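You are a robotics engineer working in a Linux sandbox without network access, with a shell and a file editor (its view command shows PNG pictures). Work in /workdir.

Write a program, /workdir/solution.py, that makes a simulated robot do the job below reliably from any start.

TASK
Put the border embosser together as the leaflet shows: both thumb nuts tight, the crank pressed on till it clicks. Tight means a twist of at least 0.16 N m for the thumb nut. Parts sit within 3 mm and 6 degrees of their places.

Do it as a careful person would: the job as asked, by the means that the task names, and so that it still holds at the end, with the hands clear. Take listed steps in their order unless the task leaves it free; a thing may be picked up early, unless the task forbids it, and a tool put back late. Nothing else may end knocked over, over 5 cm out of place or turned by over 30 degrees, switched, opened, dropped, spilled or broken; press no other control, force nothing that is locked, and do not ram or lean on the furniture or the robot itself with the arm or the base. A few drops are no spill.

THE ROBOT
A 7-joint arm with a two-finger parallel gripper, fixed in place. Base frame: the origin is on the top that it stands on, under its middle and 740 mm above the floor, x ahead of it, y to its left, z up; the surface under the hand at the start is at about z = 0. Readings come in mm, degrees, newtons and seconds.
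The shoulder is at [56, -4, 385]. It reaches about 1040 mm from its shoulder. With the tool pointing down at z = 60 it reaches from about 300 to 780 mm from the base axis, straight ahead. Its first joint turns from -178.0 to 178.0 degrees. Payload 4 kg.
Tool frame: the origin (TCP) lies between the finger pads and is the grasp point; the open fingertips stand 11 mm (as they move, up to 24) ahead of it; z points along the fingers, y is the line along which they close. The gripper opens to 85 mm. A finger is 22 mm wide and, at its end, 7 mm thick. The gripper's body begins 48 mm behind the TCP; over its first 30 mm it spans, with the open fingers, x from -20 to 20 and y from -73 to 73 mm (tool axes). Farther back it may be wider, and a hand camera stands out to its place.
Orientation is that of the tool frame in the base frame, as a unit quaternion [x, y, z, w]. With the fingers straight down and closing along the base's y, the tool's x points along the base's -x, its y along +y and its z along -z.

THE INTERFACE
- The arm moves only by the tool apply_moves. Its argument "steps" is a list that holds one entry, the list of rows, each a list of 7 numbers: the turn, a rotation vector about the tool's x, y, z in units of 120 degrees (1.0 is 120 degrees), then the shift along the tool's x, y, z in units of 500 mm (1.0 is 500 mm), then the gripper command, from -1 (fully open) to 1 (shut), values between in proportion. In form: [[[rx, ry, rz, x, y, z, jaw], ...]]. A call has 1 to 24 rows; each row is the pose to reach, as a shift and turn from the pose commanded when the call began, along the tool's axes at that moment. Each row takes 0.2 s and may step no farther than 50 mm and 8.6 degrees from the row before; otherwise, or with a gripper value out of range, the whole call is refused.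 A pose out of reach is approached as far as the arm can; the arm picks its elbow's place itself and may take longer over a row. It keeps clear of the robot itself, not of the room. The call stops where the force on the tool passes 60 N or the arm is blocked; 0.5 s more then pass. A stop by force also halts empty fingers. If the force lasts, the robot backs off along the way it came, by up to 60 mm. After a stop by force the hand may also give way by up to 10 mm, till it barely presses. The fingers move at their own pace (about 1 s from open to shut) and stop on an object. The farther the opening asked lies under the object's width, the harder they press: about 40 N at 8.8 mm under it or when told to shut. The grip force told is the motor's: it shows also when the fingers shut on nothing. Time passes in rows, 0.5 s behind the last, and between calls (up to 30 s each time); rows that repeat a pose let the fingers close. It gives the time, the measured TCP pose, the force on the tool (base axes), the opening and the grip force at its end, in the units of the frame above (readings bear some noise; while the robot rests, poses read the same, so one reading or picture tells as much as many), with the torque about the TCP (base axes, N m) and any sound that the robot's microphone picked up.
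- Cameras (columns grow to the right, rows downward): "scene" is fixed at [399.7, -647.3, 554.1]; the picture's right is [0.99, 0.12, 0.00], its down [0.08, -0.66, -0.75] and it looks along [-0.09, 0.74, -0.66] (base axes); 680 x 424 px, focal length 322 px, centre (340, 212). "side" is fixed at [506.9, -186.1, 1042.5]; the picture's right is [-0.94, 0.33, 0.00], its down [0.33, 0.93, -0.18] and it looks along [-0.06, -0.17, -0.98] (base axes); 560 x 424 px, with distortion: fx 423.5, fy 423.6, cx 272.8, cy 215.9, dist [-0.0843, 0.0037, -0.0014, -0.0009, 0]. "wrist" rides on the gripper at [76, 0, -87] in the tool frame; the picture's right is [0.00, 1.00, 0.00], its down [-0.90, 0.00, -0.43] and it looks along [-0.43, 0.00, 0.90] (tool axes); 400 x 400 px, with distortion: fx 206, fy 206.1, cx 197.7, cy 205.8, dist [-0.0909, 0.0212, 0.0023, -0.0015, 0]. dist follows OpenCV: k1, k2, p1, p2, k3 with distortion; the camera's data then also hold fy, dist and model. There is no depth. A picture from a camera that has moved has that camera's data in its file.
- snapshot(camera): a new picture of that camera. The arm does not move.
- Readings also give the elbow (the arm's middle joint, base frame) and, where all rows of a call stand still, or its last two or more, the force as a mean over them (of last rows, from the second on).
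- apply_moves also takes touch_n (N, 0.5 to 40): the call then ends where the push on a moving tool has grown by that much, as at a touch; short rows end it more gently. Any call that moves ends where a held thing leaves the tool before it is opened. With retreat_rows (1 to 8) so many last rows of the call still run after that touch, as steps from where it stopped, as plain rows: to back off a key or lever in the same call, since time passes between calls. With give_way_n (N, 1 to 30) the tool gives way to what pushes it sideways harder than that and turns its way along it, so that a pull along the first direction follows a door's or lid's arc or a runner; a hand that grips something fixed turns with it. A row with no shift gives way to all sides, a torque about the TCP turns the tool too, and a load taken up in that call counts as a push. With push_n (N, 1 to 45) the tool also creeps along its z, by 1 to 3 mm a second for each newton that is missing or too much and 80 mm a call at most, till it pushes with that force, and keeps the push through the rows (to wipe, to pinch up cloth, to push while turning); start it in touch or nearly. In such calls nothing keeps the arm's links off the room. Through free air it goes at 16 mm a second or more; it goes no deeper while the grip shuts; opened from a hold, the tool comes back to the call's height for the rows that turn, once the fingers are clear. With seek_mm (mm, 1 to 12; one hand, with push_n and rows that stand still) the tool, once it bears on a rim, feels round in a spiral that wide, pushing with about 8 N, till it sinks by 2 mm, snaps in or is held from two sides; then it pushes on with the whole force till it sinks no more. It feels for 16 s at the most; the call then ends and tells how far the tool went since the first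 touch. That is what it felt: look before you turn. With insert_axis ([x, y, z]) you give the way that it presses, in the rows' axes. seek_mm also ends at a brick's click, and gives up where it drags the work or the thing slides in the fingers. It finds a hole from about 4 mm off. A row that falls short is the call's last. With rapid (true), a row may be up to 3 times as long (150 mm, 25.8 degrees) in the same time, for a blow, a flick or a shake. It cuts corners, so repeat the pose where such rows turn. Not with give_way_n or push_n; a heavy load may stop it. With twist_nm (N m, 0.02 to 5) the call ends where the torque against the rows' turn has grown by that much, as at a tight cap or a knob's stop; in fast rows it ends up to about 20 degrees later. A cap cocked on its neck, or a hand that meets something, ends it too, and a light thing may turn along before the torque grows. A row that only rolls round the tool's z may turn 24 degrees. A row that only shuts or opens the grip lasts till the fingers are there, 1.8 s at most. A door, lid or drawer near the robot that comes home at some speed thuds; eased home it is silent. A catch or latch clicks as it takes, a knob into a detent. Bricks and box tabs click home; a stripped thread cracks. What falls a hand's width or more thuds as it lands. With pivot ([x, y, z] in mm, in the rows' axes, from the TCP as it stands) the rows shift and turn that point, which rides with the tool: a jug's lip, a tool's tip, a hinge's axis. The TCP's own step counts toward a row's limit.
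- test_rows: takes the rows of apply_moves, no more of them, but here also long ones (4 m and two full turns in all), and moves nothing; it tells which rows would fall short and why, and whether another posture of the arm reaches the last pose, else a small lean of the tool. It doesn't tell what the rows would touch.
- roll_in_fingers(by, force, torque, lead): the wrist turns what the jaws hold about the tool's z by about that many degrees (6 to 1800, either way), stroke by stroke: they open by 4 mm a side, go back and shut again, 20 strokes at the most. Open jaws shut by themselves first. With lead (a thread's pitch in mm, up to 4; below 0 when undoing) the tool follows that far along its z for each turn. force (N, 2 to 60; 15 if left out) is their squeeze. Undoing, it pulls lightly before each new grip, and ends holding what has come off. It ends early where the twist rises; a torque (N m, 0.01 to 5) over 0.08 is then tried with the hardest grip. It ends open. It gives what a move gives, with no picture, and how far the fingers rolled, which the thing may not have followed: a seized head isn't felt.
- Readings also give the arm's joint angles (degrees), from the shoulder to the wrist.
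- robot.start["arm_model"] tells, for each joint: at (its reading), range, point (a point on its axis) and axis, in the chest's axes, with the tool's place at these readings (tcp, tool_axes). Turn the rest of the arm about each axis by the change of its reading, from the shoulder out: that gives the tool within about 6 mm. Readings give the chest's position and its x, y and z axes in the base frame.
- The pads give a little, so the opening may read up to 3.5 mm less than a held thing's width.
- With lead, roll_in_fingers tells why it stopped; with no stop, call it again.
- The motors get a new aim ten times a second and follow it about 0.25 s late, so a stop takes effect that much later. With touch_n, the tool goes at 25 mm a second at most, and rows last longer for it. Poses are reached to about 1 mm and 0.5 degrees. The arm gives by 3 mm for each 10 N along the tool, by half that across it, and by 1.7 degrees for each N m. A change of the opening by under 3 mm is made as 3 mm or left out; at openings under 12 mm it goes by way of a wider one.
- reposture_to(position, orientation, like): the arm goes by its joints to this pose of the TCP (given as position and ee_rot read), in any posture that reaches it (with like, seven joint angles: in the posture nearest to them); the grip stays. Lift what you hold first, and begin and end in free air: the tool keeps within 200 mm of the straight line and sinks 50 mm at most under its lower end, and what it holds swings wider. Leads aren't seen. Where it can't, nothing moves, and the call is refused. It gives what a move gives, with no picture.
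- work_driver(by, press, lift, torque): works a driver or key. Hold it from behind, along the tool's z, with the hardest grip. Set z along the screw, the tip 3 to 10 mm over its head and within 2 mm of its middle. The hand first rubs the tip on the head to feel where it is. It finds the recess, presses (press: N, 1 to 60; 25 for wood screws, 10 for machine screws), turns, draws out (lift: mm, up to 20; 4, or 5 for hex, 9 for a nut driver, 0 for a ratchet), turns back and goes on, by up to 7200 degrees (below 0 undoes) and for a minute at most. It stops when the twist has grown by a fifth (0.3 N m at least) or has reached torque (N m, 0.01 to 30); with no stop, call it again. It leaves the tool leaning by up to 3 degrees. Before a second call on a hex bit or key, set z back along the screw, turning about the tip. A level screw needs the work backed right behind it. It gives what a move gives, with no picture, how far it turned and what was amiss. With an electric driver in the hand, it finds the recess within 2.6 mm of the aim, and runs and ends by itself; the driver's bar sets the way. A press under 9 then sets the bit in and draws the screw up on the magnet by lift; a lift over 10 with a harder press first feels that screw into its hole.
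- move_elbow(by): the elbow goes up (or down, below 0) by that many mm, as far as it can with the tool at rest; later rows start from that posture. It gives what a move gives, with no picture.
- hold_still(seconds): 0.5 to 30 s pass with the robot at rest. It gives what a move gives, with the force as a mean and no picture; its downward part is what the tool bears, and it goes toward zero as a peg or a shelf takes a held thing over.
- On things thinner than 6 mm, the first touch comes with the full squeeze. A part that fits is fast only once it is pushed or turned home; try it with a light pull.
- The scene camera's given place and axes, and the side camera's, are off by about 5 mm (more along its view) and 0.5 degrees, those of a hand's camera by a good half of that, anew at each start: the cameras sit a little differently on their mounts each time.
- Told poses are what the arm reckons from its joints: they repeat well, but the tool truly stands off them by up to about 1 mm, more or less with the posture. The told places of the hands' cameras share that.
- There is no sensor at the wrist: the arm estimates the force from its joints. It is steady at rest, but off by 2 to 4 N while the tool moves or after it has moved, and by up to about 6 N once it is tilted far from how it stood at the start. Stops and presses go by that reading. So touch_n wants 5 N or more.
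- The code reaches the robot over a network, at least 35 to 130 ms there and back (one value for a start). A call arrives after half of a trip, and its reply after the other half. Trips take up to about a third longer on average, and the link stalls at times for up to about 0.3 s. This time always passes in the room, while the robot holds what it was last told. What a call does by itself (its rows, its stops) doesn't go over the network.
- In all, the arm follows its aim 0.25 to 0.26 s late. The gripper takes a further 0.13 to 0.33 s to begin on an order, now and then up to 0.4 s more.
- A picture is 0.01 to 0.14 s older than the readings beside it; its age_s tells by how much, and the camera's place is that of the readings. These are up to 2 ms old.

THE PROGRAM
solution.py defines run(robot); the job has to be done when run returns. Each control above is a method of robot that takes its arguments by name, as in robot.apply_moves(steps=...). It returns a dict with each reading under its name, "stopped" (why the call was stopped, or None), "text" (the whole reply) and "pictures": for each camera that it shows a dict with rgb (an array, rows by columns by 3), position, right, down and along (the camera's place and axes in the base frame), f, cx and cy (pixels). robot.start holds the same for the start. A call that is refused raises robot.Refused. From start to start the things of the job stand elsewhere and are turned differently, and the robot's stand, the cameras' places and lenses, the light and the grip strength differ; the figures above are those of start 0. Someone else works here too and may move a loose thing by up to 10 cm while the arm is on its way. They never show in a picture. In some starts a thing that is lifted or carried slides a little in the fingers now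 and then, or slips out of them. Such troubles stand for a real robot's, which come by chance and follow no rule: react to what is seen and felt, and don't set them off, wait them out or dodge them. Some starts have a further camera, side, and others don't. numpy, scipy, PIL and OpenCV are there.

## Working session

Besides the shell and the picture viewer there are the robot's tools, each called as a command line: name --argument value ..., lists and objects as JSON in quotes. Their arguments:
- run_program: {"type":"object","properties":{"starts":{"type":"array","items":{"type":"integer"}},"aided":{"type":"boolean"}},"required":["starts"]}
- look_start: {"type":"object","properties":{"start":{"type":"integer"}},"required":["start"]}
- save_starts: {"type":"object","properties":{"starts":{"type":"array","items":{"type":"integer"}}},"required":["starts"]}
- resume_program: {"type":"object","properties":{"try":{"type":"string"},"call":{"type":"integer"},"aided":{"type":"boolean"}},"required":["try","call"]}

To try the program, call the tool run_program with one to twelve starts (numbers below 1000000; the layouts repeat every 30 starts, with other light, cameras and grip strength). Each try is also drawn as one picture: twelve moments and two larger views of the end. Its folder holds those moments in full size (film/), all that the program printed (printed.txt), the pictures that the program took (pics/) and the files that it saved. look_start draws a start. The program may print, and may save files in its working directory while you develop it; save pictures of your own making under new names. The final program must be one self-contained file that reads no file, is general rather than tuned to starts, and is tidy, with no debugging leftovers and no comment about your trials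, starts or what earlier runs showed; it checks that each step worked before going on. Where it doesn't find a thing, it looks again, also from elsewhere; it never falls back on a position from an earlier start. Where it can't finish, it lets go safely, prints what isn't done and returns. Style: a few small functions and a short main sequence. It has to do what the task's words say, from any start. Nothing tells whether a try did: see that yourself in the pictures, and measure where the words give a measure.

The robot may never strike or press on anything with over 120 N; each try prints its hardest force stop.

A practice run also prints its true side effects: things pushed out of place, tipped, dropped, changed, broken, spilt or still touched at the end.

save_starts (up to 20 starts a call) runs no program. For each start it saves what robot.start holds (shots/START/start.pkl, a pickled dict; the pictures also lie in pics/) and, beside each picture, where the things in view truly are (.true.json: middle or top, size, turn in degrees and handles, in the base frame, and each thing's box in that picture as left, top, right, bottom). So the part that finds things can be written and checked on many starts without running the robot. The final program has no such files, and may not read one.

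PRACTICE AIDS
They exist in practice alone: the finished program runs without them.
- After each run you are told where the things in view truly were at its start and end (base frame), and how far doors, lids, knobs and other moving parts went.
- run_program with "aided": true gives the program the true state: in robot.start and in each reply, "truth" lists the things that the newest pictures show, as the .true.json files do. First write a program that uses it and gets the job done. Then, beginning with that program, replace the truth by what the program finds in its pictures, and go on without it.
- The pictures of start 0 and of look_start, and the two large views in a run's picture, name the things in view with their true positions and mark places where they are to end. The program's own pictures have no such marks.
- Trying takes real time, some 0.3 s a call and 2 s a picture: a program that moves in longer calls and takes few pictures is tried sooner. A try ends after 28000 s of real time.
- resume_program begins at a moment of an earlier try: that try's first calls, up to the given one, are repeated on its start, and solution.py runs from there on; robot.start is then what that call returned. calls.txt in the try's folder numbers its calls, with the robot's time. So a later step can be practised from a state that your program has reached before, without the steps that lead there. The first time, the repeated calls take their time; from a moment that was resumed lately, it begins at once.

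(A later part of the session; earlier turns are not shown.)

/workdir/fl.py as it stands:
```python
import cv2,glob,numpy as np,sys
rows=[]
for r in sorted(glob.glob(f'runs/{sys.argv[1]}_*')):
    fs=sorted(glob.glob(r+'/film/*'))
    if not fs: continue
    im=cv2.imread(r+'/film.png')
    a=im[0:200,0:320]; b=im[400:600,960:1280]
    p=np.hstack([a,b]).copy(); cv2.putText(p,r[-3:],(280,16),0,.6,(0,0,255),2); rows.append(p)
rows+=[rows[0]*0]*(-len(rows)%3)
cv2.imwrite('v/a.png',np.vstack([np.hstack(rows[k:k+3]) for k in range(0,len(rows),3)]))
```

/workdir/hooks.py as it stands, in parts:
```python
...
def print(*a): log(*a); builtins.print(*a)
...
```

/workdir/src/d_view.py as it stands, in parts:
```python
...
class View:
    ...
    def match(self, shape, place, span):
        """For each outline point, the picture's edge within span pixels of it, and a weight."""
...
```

View /workdir/v/a.png

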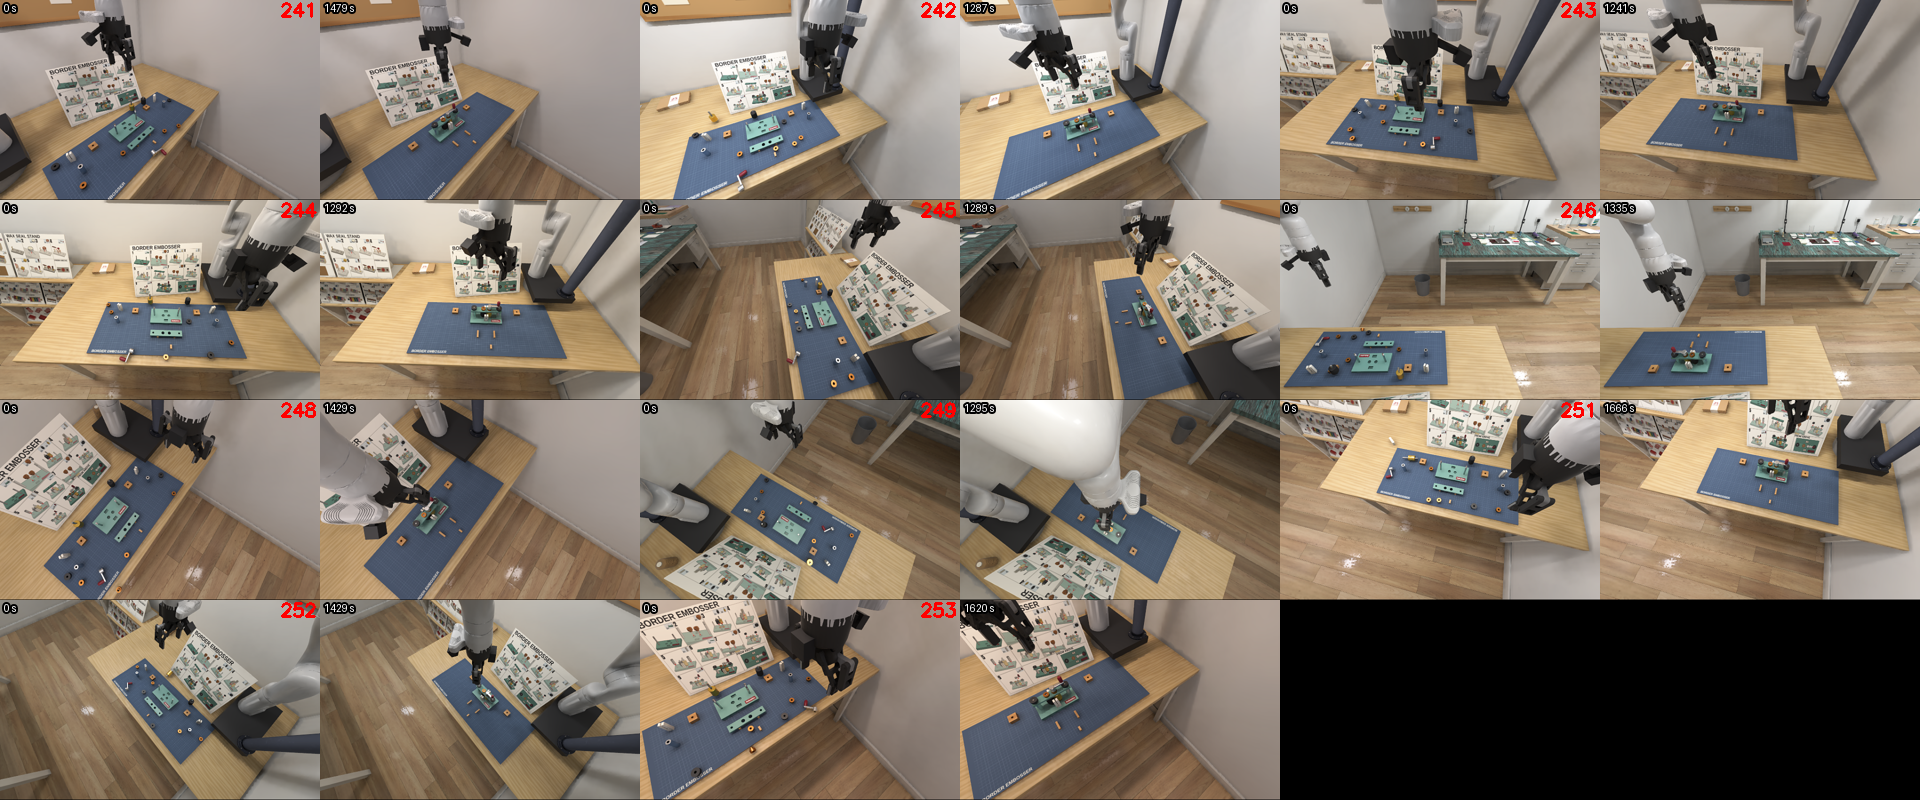

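run_program --starts '[247,250,254,255,257,258,260,262,263,264,265,270]'

```text
start 247: the program ran to its end; ended at 1414 s after 712 calls; force stops 0; side effects: none; picture: runs/039_start247/film.png
truly, at the start (base frame, mm): bronze bush middle [669.0, 206.0, 16.0], turned -4.0 degrees; bronze bush middle [268.0, 369.0, 16.0], turned -9.0 degrees; bronze bush middle [721.0, 294.0, 16.0], turned 26.0 degrees; bronze bush middle [40.0, 376.0, 16.0], turned 160.0 degrees; brass pattern roller middle [573.0, 223.0, 51.0], turned -170.0 degrees; rubber roller middle [488.0, 221.0, 42.0], turned 13.0 degrees; strip guide middle [630.0, 240.0, 34.0], turned 160.0 degrees; spacer sleeve middle [625.0, 320.0, 31.0], turned -180.0 degrees; strip guide middle [120.0, 240.0, 34.0], turned -160.0 degrees; spacer sleeve middle [125.0, 320.0, 31.0], turned 180.0 degrees; bridge plate middle [375.0, 382.0, 22.0], turned -180.0 degrees; thumb nut middle [412.0, 479.0, 15.0], turned -158.0 degrees; thumb nut middle [57.0, 320.0, 15.0], turned 161.0 degrees; hand crank middle [162.0, 455.0, 17.0], turned -55.0 degrees; border embosser leaflet middle [428.0, 9.0, 133.0], turned -166.0 degrees
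truly, at the end (base frame, mm): bronze bush middle [391.0, 281.0, 79.0], turned 27.0 degrees; bronze bush middle [391.0, 281.0, 25.0], turned -8.0 degrees; bronze bush middle [360.0, 280.0, 25.0], turned 10.0 degrees; bronze bush middle [361.0, 281.0, 79.0], turned 100.0 degrees; brass pattern roller middle [361.0, 281.0, 60.0], turned -170.0 degrees; rubber roller middle [391.0, 281.0, 51.0], turned 28.0 degrees; strip guide middle [376.0, 251.0, 42.0], turned 180.0 degrees; spacer sleeve middle [438.0, 280.0, 47.0], turned -180.0 degrees; strip guide middle [375.0, 309.0, 42.0], turned -179.0 degrees; spacer sleeve middle [313.0, 280.0, 47.0], turned 150.0 degrees; bridge plate middle [376.0, 280.0, 74.0], turned -180.0 degrees; thumb nut middle [313.0, 280.0, 85.0], turned 40.0 degrees; thumb nut middle [437.0, 280.0, 85.0], turned -22.0 degrees; hand crank middle [341.0, 281.0, 113.0], turned 179.0 degrees; embosser base middle [375.0, 280.0, 50.0], turned -180.0 degrees; border embosser board middle [375.0, 330.0, 13.0], turned 180.0 degrees

start 250: the program ran to its end; ended at 2025 s after 1215 calls; force stops 0; side effects: none; picture: runs/039_start250/film.png
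truly, at the start (base frame, mm): bronze bush middle [289.0, 306.0, 16.0], turned 169.0 degrees; bronze bush middle [363.0, 375.0, 16.0], turned -82.0 degrees; bronze bush middle [577.0, 274.0, 16.0], turned 95.0 degrees; bronze bush middle [471.0, 465.0, 8.0], turned -172.0 degrees; brass pattern roller middle [287.0, 184.0, 51.0], turned -119.0 degrees; rubber roller middle [570.0, 146.0, 42.0], turned -45.0 degrees; strip guide middle [680.0, 190.0, 34.0], turned 160.0 degrees; spacer sleeve middle [675.0, 270.0, 31.0], turned 180.0 degrees; strip guide middle [170.0, 190.0, 34.0], turned -160.0 degrees; spacer sleeve middle [175.0, 270.0, 31.0], turned 180.0 degrees; bridge plate middle [425.0, 332.0, 22.0], turned 180.0 degrees; thumb nut middle [744.0, 240.0, 15.0], turned 164.0 degrees; thumb nut middle [339.0, 426.0, 15.0], turned 90.0 degrees; hand crank middle [559.0, 434.0, 16.0], turned 33.0 degrees; embosser base middle [425.0, 230.0, 50.0], turned 180.0 degrees; border embosser board middle [425.0, 280.0, 13.0], turned 180.0 degrees
truly, at the end (base frame, mm): bronze bush middle [441.0, 231.0, 79.0], turned 140.0 degrees; bronze bush middle [410.0, 230.0, 25.0], turned -127.0 degrees; bronze bush middle [441.0, 230.0, 25.0], turned 95.0 degrees; bronze bush middle [411.0, 231.0, 79.0], turned -52.0 degrees; brass pattern roller middle [411.0, 230.0, 60.0], turned -149.0 degrees; rubber roller middle [441.0, 231.0, 51.0], turned -31.0 degrees; strip guide middle [425.0, 201.0, 42.0], turned -180.0 degrees; spacer sleeve middle [487.0, 230.0, 47.0], turned -174.0 degrees; strip guide middle [425.0, 259.0, 42.0], turned 0.0 degrees; spacer sleeve middle [364.0, 230.0, 47.0], turned 150.0 degrees; bridge plate middle [426.0, 231.0, 74.0], turned 180.0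 degrees; thumb nut middle [487.0, 230.0, 85.0], turned 50.0 degrees; thumb nut middle [363.0, 230.0, 85.0], turned -71.0 degrees; hand crank middle [391.0, 230.0, 113.0], turned -180.0 degrees; embosser base middle [425.0, 230.0, 50.0], turned 180.0 degrees; border embosser board middle [425.0, 280.0, 13.0], turned 180.0 degrees

start 254: the program ran to its end; ended at 1284 s after 632 calls; force stops 0; side effects: none; picture: runs/039_start254/film.png
truly, at the start (base frame, mm): bronze bush middle [182.0, -303.0, 16.0], turned -148.0 degrees; bronze bush middle [322.0, -238.0, 16.0], turned 35.0 degrees; bronze bush middle [290.0, -438.0, 9.0], turned 26.0 degrees; bronze bush middle [609.0, -280.0, 16.0], turned 70.0 degrees; brass pattern roller middle [238.0, -137.0, 51.0], turned 115.0 degrees; rubber roller middle [648.0, -154.0, 42.0], turned -61.0 degrees; strip guide middle [220.0, -190.0, 34.0], turned -20.0 degrees; spacer sleeve middle [225.0, -270.0, 31.0], turned 0.0 degrees; strip guide middle [730.0, -190.0, 34.0], turned 20.0 degrees; spacer sleeve middle [725.0, -270.0, 31.0], turned 0.0 degrees; bridge plate middle [475.0, -332.0, 22.0], turned 0.0 degrees; thumb nut middle [167.0, -167.0, 15.0], turned 165.0 degrees; thumb nut middle [726.0, -314.0, 15.0], turned 115.0 degrees; hand crank middle [437.0, -395.0, 17.0], turned 36.0 degrees; embosser base middle [475.0, -230.0, 50.0], turned 0.0 degrees; border embosser board middle [475.0, -280.0, 13.0], turned 0.0 degrees
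truly, at the end (base frame, mm): bronze bush middle [491.0, -231.0, 79.0], turned -102.0 degrees; bronze bush middle [491.0, -230.0, 25.0], turned 48.0 degrees; bronze bush middle [460.0, -231.0, 79.0], turned 55.0 degrees; bronze bush middle [460.0, -230.0, 25.0], turned 68.0 degrees; brass pattern roller middle [491.0, -231.0, 60.0], turned 144.0 degrees; rubber roller middle [460.0, -231.0, 51.0], turned -76.0 degrees; strip guide middle [476.0, -201.0, 42.0], turned -1.0 degrees; spacer sleeve middle [537.0, -230.0, 47.0], turned 30.0 degrees; strip guide middle [475.0, -260.0, 42.0], turned -1.0 degrees; spacer sleeve middle [413.0, -230.0, 47.0], turned -16.0 degrees; bridge plate middle [475.0, -230.0, 74.0], turned 0.0 degrees; thumb nut middle [537.0, -231.0, 85.0], turned 62.0 degrees; thumb nut middle [413.0, -230.0, 85.0], turned -8.0 degrees; hand crank middle [510.0, -230.0, 113.0], turned 0.0 degrees; embosser base middle [475.0, -230.0, 50.0], turned 0.0 degrees; border embosser board middle [475.0, -280.0, 13.0], turned 0.0 degrees

start 255: the program ran to its end; ended at 1509 s after 834 calls; force stops 0; side effects: none; picture: runs/039_start255/film.png
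truly, at the start (base frame, mm): bronze bush middle [729.0, 240.0, 16.0], turned -111.0 degrees; bronze bush middle [131.0, 308.0, 16.0], turned 4.0 degrees; bronze bush middle [600.0, 400.0, 16.0], turned -52.0 degrees; bronze bush middle [558.0, 386.0, 16.0], turned 100.0 degrees; brass pattern roller middle [415.0, 132.0, 51.0], turned -177.0 degrees; rubber roller middle [363.0, 89.0, 18.0], turned 17.0 degrees; strip guide middle [680.0, 190.0, 34.0], turned 160.0 degrees; spacer sleeve middle [675.0, 270.0, 31.0], turned 180.0 degrees; strip guide middle [170.0, 190.0, 34.0], turned -160.0 degrees; spacer sleeve middle [175.0, 270.0, 31.0], turned 180.0 degrees; bridge plate middle [425.0, 332.0, 22.0], turned 180.0 degrees; thumb nut middle [541.0, 309.0, 15.0], turned 2.0 degrees; thumb nut middle [285.0, 333.0, 15.0], turned 92.0 degrees; hand crank middle [411.0, 414.0, 17.0], turned -2.0 degrees; border embosser board middle [425.0, 280.0, 13.0], turned 180.0 degrees; embosser base middle [425.0, 230.0, 50.0], turned 180.0 degrees
truly, at the end (base frame, mm): bronze bush middle [411.0, 231.0, 79.0], turned -98.0 degrees; bronze bush middle [441.0, 231.0, 79.0], turned -52.0 degrees; bronze bush middle [441.0, 230.0, 25.0], turned 85.0 degrees; brass pattern roller middle [411.0, 231.0, 60.0], turned -177.0 degrees; rubber roller middle [441.0, 231.0, 51.0], turned -112.0 degrees; strip guide middle [425.0, 202.0, 42.0], turned -180.0 degrees; spacer sleeve middle [487.0, 230.0, 47.0], turned -180.0 degrees; strip guide middle [425.0, 259.0, 42.0], turned 0.0 degrees; spacer sleeve middle [363.0, 231.0, 47.0], turned 150.0 degrees; bridge plate middle [426.0, 231.0, 74.0], turned -180.0 degrees; thumb nut middle [363.0, 230.0, 85.0], turned -138.0 degrees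; thumb nut middle [487.0, 230.0, 85.0], turned -72.0 degrees; hand crank middle [391.0, 231.0, 113.0], turned 180.0 degrees; embosser base middle [425.0, 230.0, 50.0], turned 180.0 degrees; border embosser board middle [425.0, 280.0, 13.0], turned 180.0 degrees; border embosser leaflet middle [408.0, -40.0, 133.0], turned 172.0 degrees

start 257: the program ran to its end; ended at 1727 s after 886 calls; force stops 0; side effects: none; picture: runs/039_start257/film.png
truly, at the start (base frame, mm): bronze bush middle [740.0, 422.0, 16.0], turned -130.0 degrees; bronze bush middle [358.0, 491.0, 10.0], turned -167.0 degrees; bronze bush middle [694.0, 398.0, 16.0], turned 91.0 degrees; bronze bush middle [316.0, 297.0, 16.0], turned -158.0 degrees; brass pattern roller middle [601.0, 184.0, 51.0], turned 60.0 degrees; rubber roller middle [430.0, 200.0, 42.0], turned 124.0 degrees; strip guide middle [680.0, 240.0, 34.0], turned 160.0 degrees; spacer sleeve middle [675.0, 320.0, 31.0], turned 180.0 degrees; strip guide middle [170.0, 240.0, 34.0], turned -160.0 degrees; spacer sleeve middle [175.0, 320.0, 31.0], turned 180.0 degrees; bridge plate middle [425.0, 382.0, 22.0], turned 180.0 degrees; thumb nut middle [710.0, 487.0, 11.0], turned 149.0 degrees; thumb nut middle [269.0, 314.0, 15.0], turned -160.0 degrees; hand crank middle [597.0, 437.0, 17.0], turned 176.0 degrees; embosser base middle [425.0, 280.0, 50.0], turned 180.0 degrees; border embosser board middle [425.0, 330.0, 13.0], turned 180.0 degrees
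truly, at the end (base frame, mm): bronze bush middle [410.0, 283.0, 25.0], turned -162.0 degrees; bronze bush middle [441.0, 281.0, 79.0], turned 135.0 degrees; bronze bush middle [441.0, 282.0, 25.0], turned 91.0 degrees; bronze bush middle [410.0, 283.0, 79.0], turned 134.0 degrees; brass pattern roller middle [410.0, 283.0, 60.0], turned 58.0 degrees; rubber roller middle [441.0, 282.0, 51.0], turned 123.0 degrees; strip guide middle [426.0, 311.0, 42.0], turned 179.0 degrees; spacer sleeve middle [487.0, 281.0, 47.0], turned 179.0 degrees; strip guide middle [424.0, 254.0, 42.0], turned 178.0 degrees; spacer sleeve middle [363.0, 284.0, 47.0], turned 148.0 degrees; bridge plate middle [425.0, 282.0, 74.0], turned 178.0 degrees; thumb nut middle [363.0, 284.0, 85.0], turned -34.0 degrees; thumb nut middle [487.0, 280.0, 85.0], turned 30.0 degrees; hand crank middle [391.0, 283.0, 113.0], turned 179.0 degrees; embosser base middle [425.0, 282.0, 50.0], turned 178.0 degrees; border embosser board middle [425.0, 330.0, 13.0], turned 180.0 degrees

start 258: the program ran to its end; ended at 1429 s after 755 calls; force stops 0; side effects: none; picture: runs/039_start258/film.png
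truly, at the start (base frame, mm): bronze bush middle [607.0, 227.0, 16.0], turned 165.0 degrees; bronze bush middle [327.0, 408.0, 16.0], turned 104.0 degrees; bronze bush middle [730.0, 192.0, 16.0], turned -39.0 degrees; bronze bush middle [171.0, 343.0, 16.0], turned 123.0 degrees; brass pattern roller middle [647.0, -9.0, 43.0], turned 9.0 degrees; rubber roller middle [376.0, 141.0, 42.0], turned -35.0 degrees; strip guide middle [680.0, 190.0, 34.0], turned 160.0 degrees; spacer sleeve middle [675.0, 270.0, 31.0], turned -180.0 degrees; strip guide middle [170.0, 190.0, 34.0], turned -160.0 degrees; spacer sleeve middle [175.0, 270.0, 31.0], turned 180.0 degrees; bridge plate middle [425.0, 332.0, 22.0], turned 180.0 degrees; thumb nut middle [718.0, 343.0, 15.0], turned 1.0 degrees; thumb nut middle [441.0, 412.0, 15.0], turned -98.0 degrees; hand crank middle [511.0, 398.0, 17.0], turned 161.0 degrees; border embosser board middle [425.0, 280.0, 13.0], turned 180.0 degrees; embosser base middle [425.0, 230.0, 50.0], turned 180.0 degrees
truly, at the end (base frame, mm): bronze bush middle [441.0, 232.0, 79.0], turned 139.0 degrees; bronze bush middle [410.0, 232.0, 79.0], turned 74.0 degrees; bronze bush middle [440.0, 232.0, 25.0], turned -23.0 degrees; bronze bush middle [410.0, 231.0, 25.0], turned 79.0 degrees; brass pattern roller middle [410.0, 231.0, 60.0], turned 24.0 degrees; rubber roller middle [440.0, 232.0, 51.0], turned -35.0 degrees; strip guide middle [425.0, 202.0, 42.0], turned -179.0 degrees; spacer sleeve middle [487.0, 232.0, 47.0], turned -179.0 degrees; strip guide middle [425.0, 260.0, 42.0], turned 0.0 degrees; spacer sleeve middle [362.0, 232.0, 47.0], turned 150.0 degrees; bridge plate middle [425.0, 231.0, 74.0], turned 180.0 degrees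; thumb nut middle [487.0, 232.0, 85.0], turned -126.0 degrees; thumb nut middle [363.0, 231.0, 85.0], turned 145.0 degrees; hand crank middle [391.0, 231.0, 113.0], turned -179.0 degrees; embosser base middle [425.0, 231.0, 50.0], turned -180.0 degrees; border embosser board middle [425.0, 280.0, 13.0], turned 180.0 degrees

start 260: the program ran to its end; ended at 1370 s after 716 calls; force stops 0; side effects: none; picture: runs/039_start260/film.png
truly, at the start (base frame, mm): bronze bush middle [639.0, 428.0, 16.0], turned -123.0 degrees; bronze bush middle [532.0, 329.0, 16.0], turned 76.0 degrees; bronze bush middle [465.0, 397.0, 16.0], turned 109.0 degrees; bronze bush middle [406.0, 375.0, 17.0], turned 106.0 degrees; brass pattern roller middle [686.0, 88.0, 43.0], turned 134.0 degrees; rubber roller middle [396.0, 140.0, 42.0], turned -18.0 degrees; strip guide middle [680.0, 190.0, 34.0], turned 160.0 degrees; spacer sleeve middle [675.0, 270.0, 31.0], turned 180.0 degrees; strip guide middle [170.0, 190.0, 34.0], turned -160.0 degrees; spacer sleeve middle [175.0, 270.0, 31.0], turned 180.0 degrees; bridge plate middle [425.0, 332.0, 22.0], turned 180.0 degrees; thumb nut middle [761.0, 293.0, 15.0], turned -52.0 degrees; thumb nut middle [246.0, 408.0, 15.0], turned -52.0 degrees; hand crank middle [160.0, 350.0, 17.0], turned -37.0 degrees
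truly, at the end (base frame, mm): bronze bush middle [410.0, 230.0, 79.0], turned -143.0 degrees; bronze bush middle [410.0, 230.0, 25.0], turned 78.0 degrees; bronze bush middle [440.0, 230.0, 25.0], turned 93.0 degrees; bronze bush middle [440.0, 230.0, 79.0], turned 59.0 degrees; brass pattern roller middle [410.0, 230.0, 60.0], turned 134.0 degrees; rubber roller middle [440.0, 230.0, 51.0], turned -5.0 degrees; strip guide middle [425.0, 201.0, 42.0], turned -180.0 degrees; spacer sleeve middle [363.0, 231.0, 47.0], turned -179.0 degrees; strip guide middle [425.0, 259.0, 42.0], turned 0.0 degrees; spacer sleeve middle [487.0, 230.0, 47.0], turned 151.0 degrees; bridge plate middle [425.0, 230.0, 74.0], turned -180.0 degrees; thumb nut middle [487.0, 230.0, 85.0], turned -179.0 degrees; thumb nut middle [363.0, 230.0, 85.0], turned 153.0 degrees; hand crank middle [391.0, 230.0, 113.0], turned -180.0 degrees; embosser base middle [425.0, 230.0, 50.0], turned 180.0 degrees; border embosser board middle [425.0, 280.0, 13.0], turned 180.0 degrees

start 262: the program ran to its end; ended at 1303 s after 643 calls; force stops 0; side effects: none; picture: runs/039_start262/film.png
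truly, at the start (base frame, mm): bronze bush middle [641.0, -232.0, 16.0], turned 46.0 degrees; bronze bush middle [324.0, 270.0, 16.0], turned -83.0 degrees; bronze bush middle [560.0, -78.0, 16.0], turned 51.0 degrees; bronze bush middle [286.0, 299.0, 16.0], turned -81.0 degrees; brass pattern roller middle [410.0, -62.0, 51.0], turned -165.0 degrees; rubber roller middle [370.0, 74.0, 42.0], turned 140.0 degrees; strip guide middle [615.0, -205.0, 34.0], turned 115.0 degrees; spacer sleeve middle [668.0, -145.0, 31.0], turned 135.0 degrees; strip guide middle [254.0, 156.0, 34.0], turned 155.0 degrees; spacer sleeve middle [315.0, 209.0, 31.0], turned 135.0 degrees; bridge plate middle [535.0, 76.0, 22.0], turned 135.0 degrees; thumb nut middle [724.0, -65.0, 15.0], turned -81.0 degrees; thumb nut middle [604.0, 132.0, 15.0], turned -140.0 degrees; hand crank middle [655.0, 71.0, 17.0], turned 145.0 degrees; border embosser board middle [498.0, 39.0, 13.0], turned 135.0 degrees; embosser base middle [463.0, 4.0, 50.0], turned 135.0 degrees
truly, at the end (base frame, mm): bronze bush middle [475.0, -7.0, 79.0], turned 62.0 degrees; bronze bush middle [475.0, -7.0, 25.0], turned -128.0 degrees; bronze bush middle [453.0, 15.0, 79.0], turned 53.0 degrees; bronze bush middle [453.0, 15.0, 25.0], turned -156.0 degrees; brass pattern roller middle [453.0, 15.0, 60.0], turned 179.0 degrees; rubber roller middle [474.0, -7.0, 51.0], turned 125.0 degrees; strip guide middle [443.0, -16.0, 42.0], turned 136.0 degrees; spacer sleeve middle [420.0, 48.0, 47.0], turned 150.0 degrees; strip guide middle [484.0, 25.0, 42.0], turned 135.0 degrees; spacer sleeve middle [507.0, -40.0, 47.0], turned 90.0 degrees; bridge plate middle [464.0, 4.0, 74.0], turned 135.0 degrees; thumb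 nut middle [507.0, -40.0, 85.0], turned 150.0 degrees; thumb nut middle [420.0, 48.0, 85.0], turned 75.0 degrees; hand crank middle [439.0, 28.0, 113.0], turned 135.0 degrees; embosser base middle [463.0, 4.0, 50.0], turned 135.0 degrees; border embosser board middle [499.0, 39.0, 13.0], turned 135.0 degrees

start 263: the program ran to its end; ended at 1381 s after 718 calls; force stops 0; side effects: none; picture: runs/039_start263/film.png
truly, at the start (base frame, mm): bronze bush middle [769.0, -122.0, 16.0], turned -135.0 degrees; bronze bush middle [421.0, 269.0, 16.0], turned -60.0 degrees; bronze bush middle [671.0, 90.0, 10.0], turned 153.0 degrees; bronze bush middle [547.0, 194.0, 16.0], turned 118.0 degrees; brass pattern roller middle [520.0, -162.0, 51.0], turned 111.0 degrees; rubber roller middle [272.0, 76.0, 42.0], turned 176.0 degrees; strip guide middle [615.0, -205.0, 34.0], turned 115.0 degrees; spacer sleeve middle [668.0, -145.0, 31.0], turned 135.0 degrees; strip guide middle [255.0, 156.0, 34.0], turned 155.0 degrees; spacer sleeve middle [315.0, 209.0, 31.0], turned 135.0 degrees; bridge plate middle [535.0, 76.0, 22.0], turned 135.0 degrees; thumb nut middle [656.0, -191.0, 15.0], turned 24.0 degrees; thumb nut middle [237.0, 218.0, 15.0], turned -134.0 degrees; hand crank middle [466.0, 257.0, 17.0], turned -141.0 degrees
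truly, at the end (base frame, mm): bronze bush middle [453.0, 15.0, 25.0], turned -150.0 degrees; bronze bush middle [474.0, -7.0, 79.0], turned -50.0 degrees; bronze bush middle [453.0, 15.0, 79.0], turned 122.0 degrees; bronze bush middle [474.0, -7.0, 25.0], turned 106.0 degrees; brass pattern roller middle [453.0, 15.0, 60.0], turned 94.0 degrees; rubber roller middle [475.0, -7.0, 51.0], turned 160.0 degrees; strip guide middle [443.0, -17.0, 42.0], turned 135.0 degrees; spacer sleeve middle [419.0, 48.0, 47.0], turned 151.0 degrees; strip guide middle [484.0, 24.0, 42.0], turned 134.0 degrees; spacer sleeve middle [507.0, -40.0, 47.0], turned 90.0 degrees; bridge plate middle [464.0, 4.0, 74.0], turned 135.0 degrees; thumb nut middle [507.0, -40.0, 85.0], turned -89.0 degrees; thumb nut middle [420.0, 48.0, 85.0], turned 62.0 degrees; hand crank middle [440.0, 29.0, 113.0], turned 134.0 degrees; embosser base middle [463.0, 4.0, 50.0], turned 135.0 degrees; border embosser board middle [499.0, 39.0, 13.0], turned 135.0 degrees

start 264: the program ran to its end; ended at 1389 s after 734 calls; force stops 0; side effects: none; picture: runs/039_start264/film.png
truly, at the start (base frame, mm): bronze bush middle [753.0, 326.0, 16.0], turned 34.0 degrees; bronze bush middle [129.0, 231.0, 16.0], turned -128.0 degrees; bronze bush middle [688.0, 364.0, 16.0], turned -43.0 degrees; bronze bush middle [128.0, 368.0, 16.0], turned -77.0 degrees; brass pattern roller middle [432.0, 154.0, 51.0], turned -91.0 degrees; rubber roller middle [293.0, 214.0, 42.0], turned 144.0 degrees; strip guide middle [680.0, 190.0, 34.0], turned 160.0 degrees; spacer sleeve middle [675.0, 270.0, 31.0], turned -180.0 degrees; strip guide middle [170.0, 190.0, 34.0], turned -160.0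 degrees; spacer sleeve middle [175.0, 270.0, 31.0], turned -180.0 degrees; bridge plate middle [425.0, 332.0, 22.0], turned -180.0 degrees; thumb nut middle [634.0, 417.0, 15.0], turned 65.0 degrees; thumb nut middle [267.0, 402.0, 15.0], turned -166.0 degrees; hand crank middle [353.0, 411.0, 17.0], turned -59.0 degrees; border embosser leaflet middle [462.0, -29.0, 133.0], turned -177.0 degrees; embosser base middle [425.0, 230.0, 50.0], turned -180.0 degrees
truly, at the end (base frame, mm): bronze bush middle [410.0, 231.0, 25.0], turned 18.0 degrees; bronze bush middle [440.0, 231.0, 25.0], turned -67.0 degrees; bronze bush middle [441.0, 231.0, 79.0], turned -43.0 degrees; bronze bush middle [410.0, 231.0, 79.0], turned -124.0 degrees; brass pattern roller middle [410.0, 231.0, 60.0], turned -106.0 degrees; rubber roller middle [440.0, 231.0, 51.0], turned 128.0 degrees; strip guide middle [425.0, 201.0, 42.0], turned 180.0 degrees; spacer sleeve middle [487.0, 231.0, 47.0], turned 180.0 degrees; strip guide middle [425.0, 259.0, 42.0], turned 0.0 degrees; spacer sleeve middle [363.0, 230.0, 47.0], turned 165.0 degrees; bridge plate middle [425.0, 231.0, 74.0], turned 180.0 degrees; thumb nut middle [363.0, 230.0, 85.0], turned -69.0 degrees; thumb nut middle [487.0, 230.0, 85.0], turned 31.0 degrees; hand crank middle [391.0, 231.0, 113.0], turned -180.0 degrees; embosser base middle [425.0, 230.0, 50.0], turned 180.0 degrees; border embosser board middle [425.0, 280.0, 13.0], turned 180.0 degrees

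start 265: the program ran to its end; ended at 1474 s after 768 calls; force stops 0; side effects: none; picture: runs/039_start265/film.png
truly, at the start (base frame, mm): bronze bush middle [485.0, 374.0, 16.0], turned -76.0 degrees; bronze bush middle [289.0, 341.0, 16.0], turned -168.0 degrees; bronze bush middle [757.0, 200.0, 16.0], turned 47.0 degrees; bronze bush middle [182.0, 414.0, 16.0], turned 148.0 degrees; brass pattern roller middle [434.0, 150.0, 51.0], turned -54.0 degrees; rubber roller middle [381.0, 145.0, 42.0], turned -94.0 degrees; strip guide middle [680.0, 190.0, 34.0], turned 160.0 degrees; spacer sleeve middle [675.0, 270.0, 31.0], turned -180.0 degrees; strip guide middle [170.0, 190.0, 34.0], turned -160.0 degrees; spacer sleeve middle [175.0, 270.0, 31.0], turned -180.0 degrees; bridge plate middle [425.0, 332.0, 22.0], turned -180.0 degrees; thumb nut middle [630.0, 422.0, 15.0], turned 96.0 degrees; thumb nut middle [269.0, 440.0, 9.0], turned 52.0 degrees; hand crank middle [394.0, 427.0, 13.0], turned -7.0 degrees; embosser base middle [425.0, 230.0, 50.0], turned -180.0 degrees; border embosser board middle [425.0, 280.0, 13.0], turned -180.0 degrees
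truly, at the end (base frame, mm): bronze bush middle [410.0, 231.0, 79.0], turned -91.0 degrees; bronze bush middle [441.0, 230.0, 25.0], turned 160.0 degrees; bronze bush middle [441.0, 230.0, 79.0], turned 63.0 degrees; bronze bush middle [410.0, 230.0, 25.0], turned 103.0 degrees; brass pattern roller middle [411.0, 230.0, 60.0], turned -68.0 degrees; rubber roller middle [441.0, 230.0, 51.0], turned -98.0 degrees; strip guide middle [425.0, 201.0, 42.0], turned 180.0 degrees; spacer sleeve middle [487.0, 230.0, 47.0], turned 179.0 degrees; strip guide middle [425.0, 259.0, 42.0], turned 180.0 degrees; spacer sleeve middle [363.0, 230.0, 47.0], turned 150.0 degrees; bridge plate middle [426.0, 230.0, 74.0], turned 180.0 degrees; thumb nut middle [487.0, 230.0, 85.0], turned -28.0 degrees; thumb nut middle [363.0, 230.0, 85.0], turned -147.0 degrees; hand crank middle [391.0, 231.0, 113.0], turned 180.0 degrees; embosser base middle [425.0, 230.0, 50.0], turned 180.0 degrees; border embosser board middle [425.0, 280.0, 13.0], turned 180.0 degrees

start 270: the program ran to its end; ended at 1294 s after 631 calls; force stops 0; side effects: none; picture: runs/039_start270/film.png
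truly, at the start (base frame, mm): bronze bush middle [141.0, -310.0, 16.0], turned -147.0 degrees; bronze bush middle [607.0, -410.0, 16.0], turned -167.0 degrees; bronze bush middle [445.0, -409.0, 16.0], turned -147.0 degrees; bronze bush middle [639.0, -341.0, 16.0], turned -96.0 degrees; brass pattern roller middle [272.0, -204.0, 51.0], turned -15.0 degrees; rubber roller middle [623.0, -160.0, 42.0], turned 50.0 degrees; strip guide middle [220.0, -190.0, 34.0], turned -20.0 degrees; spacer sleeve middle [225.0, -270.0, 31.0], turned 0.0 degrees; strip guide middle [730.0, -190.0, 34.0], turned 20.0 degrees; spacer sleeve middle [725.0, -270.0, 31.0], turned 0.0 degrees; bridge plate middle [475.0, -332.0, 22.0], turned 0.0 degrees; thumb nut middle [360.0, -312.0, 15.0], turned 50.0 degrees; thumb nut middle [789.0, -374.0, 15.0], turned 32.0 degrees; hand crank middle [208.0, -322.0, 17.0], turned -3.0 degrees; border embosser board middle [475.0, -280.0, 13.0], turned 0.0 degrees; embosser base middle [475.0, -230.0, 50.0], turned 0.0 degrees
truly, at the end (base frame, mm): bronze bush middle [491.0, -231.0, 79.0], turned -105.0 degrees; bronze bush middle [460.0, -231.0, 79.0], turned -167.0 degrees; bronze bush middle [460.0, -231.0, 25.0], turned -132.0 degrees; bronze bush middle [491.0, -230.0, 25.0], turned -96.0 degrees; brass pattern roller middle [491.0, -231.0, 60.0], turned 14.0 degrees; rubber roller middle [460.0, -231.0, 51.0], turned 35.0 degrees; strip guide middle [475.0, -202.0, 42.0], turned -180.0 degrees; spacer sleeve middle [413.0, -231.0, 47.0], turned 30.0 degrees; strip guide middle [475.0, -259.0, 42.0], turned 0.0 degrees; spacer sleeve middle [537.0, -230.0, 47.0], turned -16.0 degrees; bridge plate middle [476.0, -231.0, 74.0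], turned 0.0 degrees; thumb nut middle [537.0, -230.0, 85.0], turned -68.0 degrees; thumb nut middle [413.0, -230.0, 85.0], turned -99.0 degrees; hand crank middle [510.0, -231.0, 113.0], turned 0.0 degrees; embosser base middle [475.0, -230.0, 50.0], turned 0.0 degrees; border embosser board middle [475.0, -280.0, 13.0], turned 0.0 degrees
```

```bash
cd /workdir && cat runs/039_*/printed.txt; python3 fl.py 039; cp v/a.png v/b.png; python3 - <<'E'
import glob,re
code={'snapshot':'S','hold_still':'h','test_rows':'t','apply_moves':'a','roll_in_fingers':'R','reposture_to':'P','move_elbow':'e'}
for r in sorted(glob.glob('runs/03[89]_*')):
    try: L=[l.split() for l in open(r+'/calls.txt') if l[0].isdigit()]
    except FileNotFoundError: continue
    s=''.join(code[l[3]] for l in L)
    idx=[i for i,c in enumerate(s) if c!='e']; s2=''.join(s[i] for i in idx)
    # a pick: snapshot, >=4 moves, test; then the carry
    picks=[m for m in re.finditer(r'Sa{4,6}t',s2) ]
    odd=[]
    for m in picks:
        rest=s2[m.end():m.end()+30]
        if re.match(r'a+t',rest) and s2[m.start()-1]=='h': odd.append(idx[m.end()]+1)
    print(r[-3:],len(s),'broken-off carries at calls',odd)
E
ls runs/039_start255/pics | grep png | sort -n | tail -4
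```

```text
241 801 broken-off carries at calls [123, 518]
242 642 broken-off carries at calls []
243 620 broken-off carries at calls []
244 683 broken-off carries at calls []
245 656 broken-off carries at calls []
246 648 broken-off carries at calls []
248 722 broken-off carries at calls []
249 654 broken-off carries at calls []
251 963 broken-off carries at calls [795]
252 762 broken-off carries at calls []
253 923 broken-off carries at calls [137, 357]
247 712 broken-off carries at calls [355]
250 1215 broken-off carries at calls [532, 703, 973, 1074]
254 632 broken-off carries at calls []
255 834 broken-off carries at calls []
257 886 broken-off carries at calls [96]
258 755 broken-off carries at calls []
260 716 broken-off carries at calls []
262 643 broken-off carries at calls []
263 718 broken-off carries at calls []
264 734 broken-off carries at calls []
265 768 broken-off carries at calls [179]
270 631 broken-off carries at calls []
865_wrist.png
869_wrist.png
882_wrist.png
886_wrist.png
```

View /workdir/v/b.png

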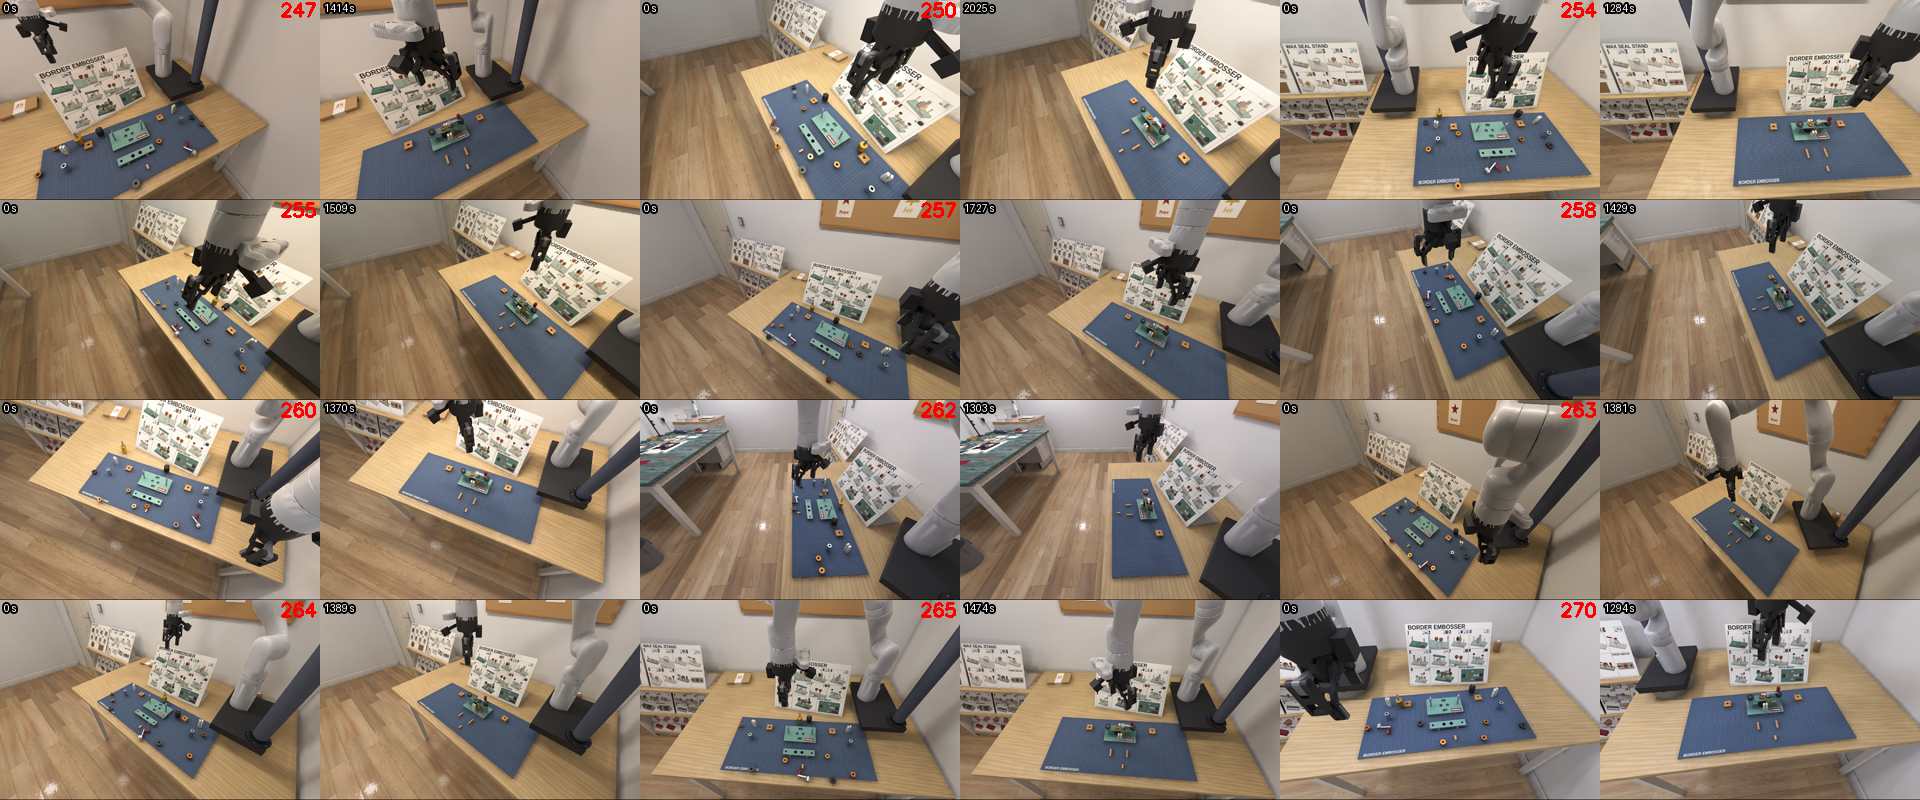

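View /workdir/runs/039_start250/film.png

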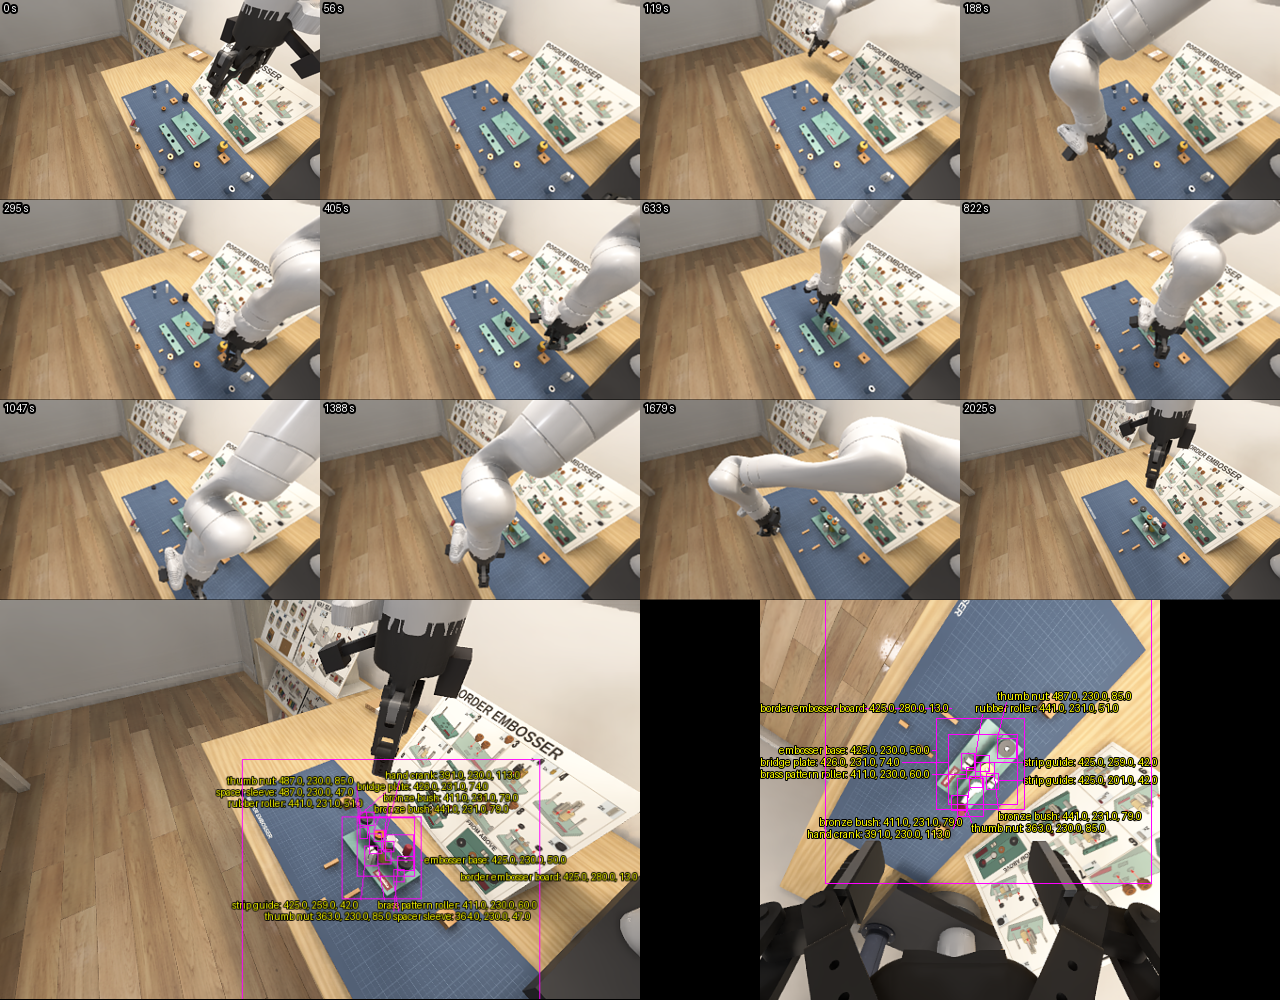

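```bash
cd /workdir && python3 - <<'E'
import glob,re,cv2,numpy as np
num=lambda f:int(f.split('/')[-1].split('_')[0])
def pics(r):
    L=[l.split() for l in open(r+'/calls.txt') if l[0].isdigit()]
    S=[int(l[0]) for l in L if l[3]=='snapshot']; F=sorted(glob.glob(r+'/pics/*wrist.png'),key=num)
    return dict(zip(S,F[len(F)-len(S):]))
ev=[(241,123),(241,518),(251,795),(253,137),(253,357),(247,355),(250,532),(250,703),(250,973),(250,1074),(257,96),(265,179)]
tiles=[]
for s,c in ev:
    P=pics(glob.glob(f'runs/03[89]_start{s}')[0]); ks=sorted(P); i=max(j for j,k in enumerate(ks) if k<c)
    for j in (i,i+1,i+2):
        im=cv2.resize(cv2.imread(P[ks[j]]),(310,310),interpolation=cv2.INTER_AREA); cv2.putText(im,f'{s} #{ks[j]}',(3,14),0,.5,(0,255,255),2); tiles.append(im)
cv2.imwrite('v/a.png',np.vstack([np.hstack(tiles[k:k+6]) for k in range(0,len(tiles),6)]))
P=pics('runs/039_start255'); ks=sorted(P); t=[]
for k in [k for k in ks if 120<k<330][::7][:6]+ks[-2:]:
    im=cv2.imread(P[k]); cv2.putText(im,f'255 #{k}',(3,14),0,.5,(0,255,255),2); t.append(im)
cv2.imwrite('v/b.png',np.vstack([np.hstack(t[:4]),np.hstack(t[4:8])]))
E
```

```text
(no output)
```

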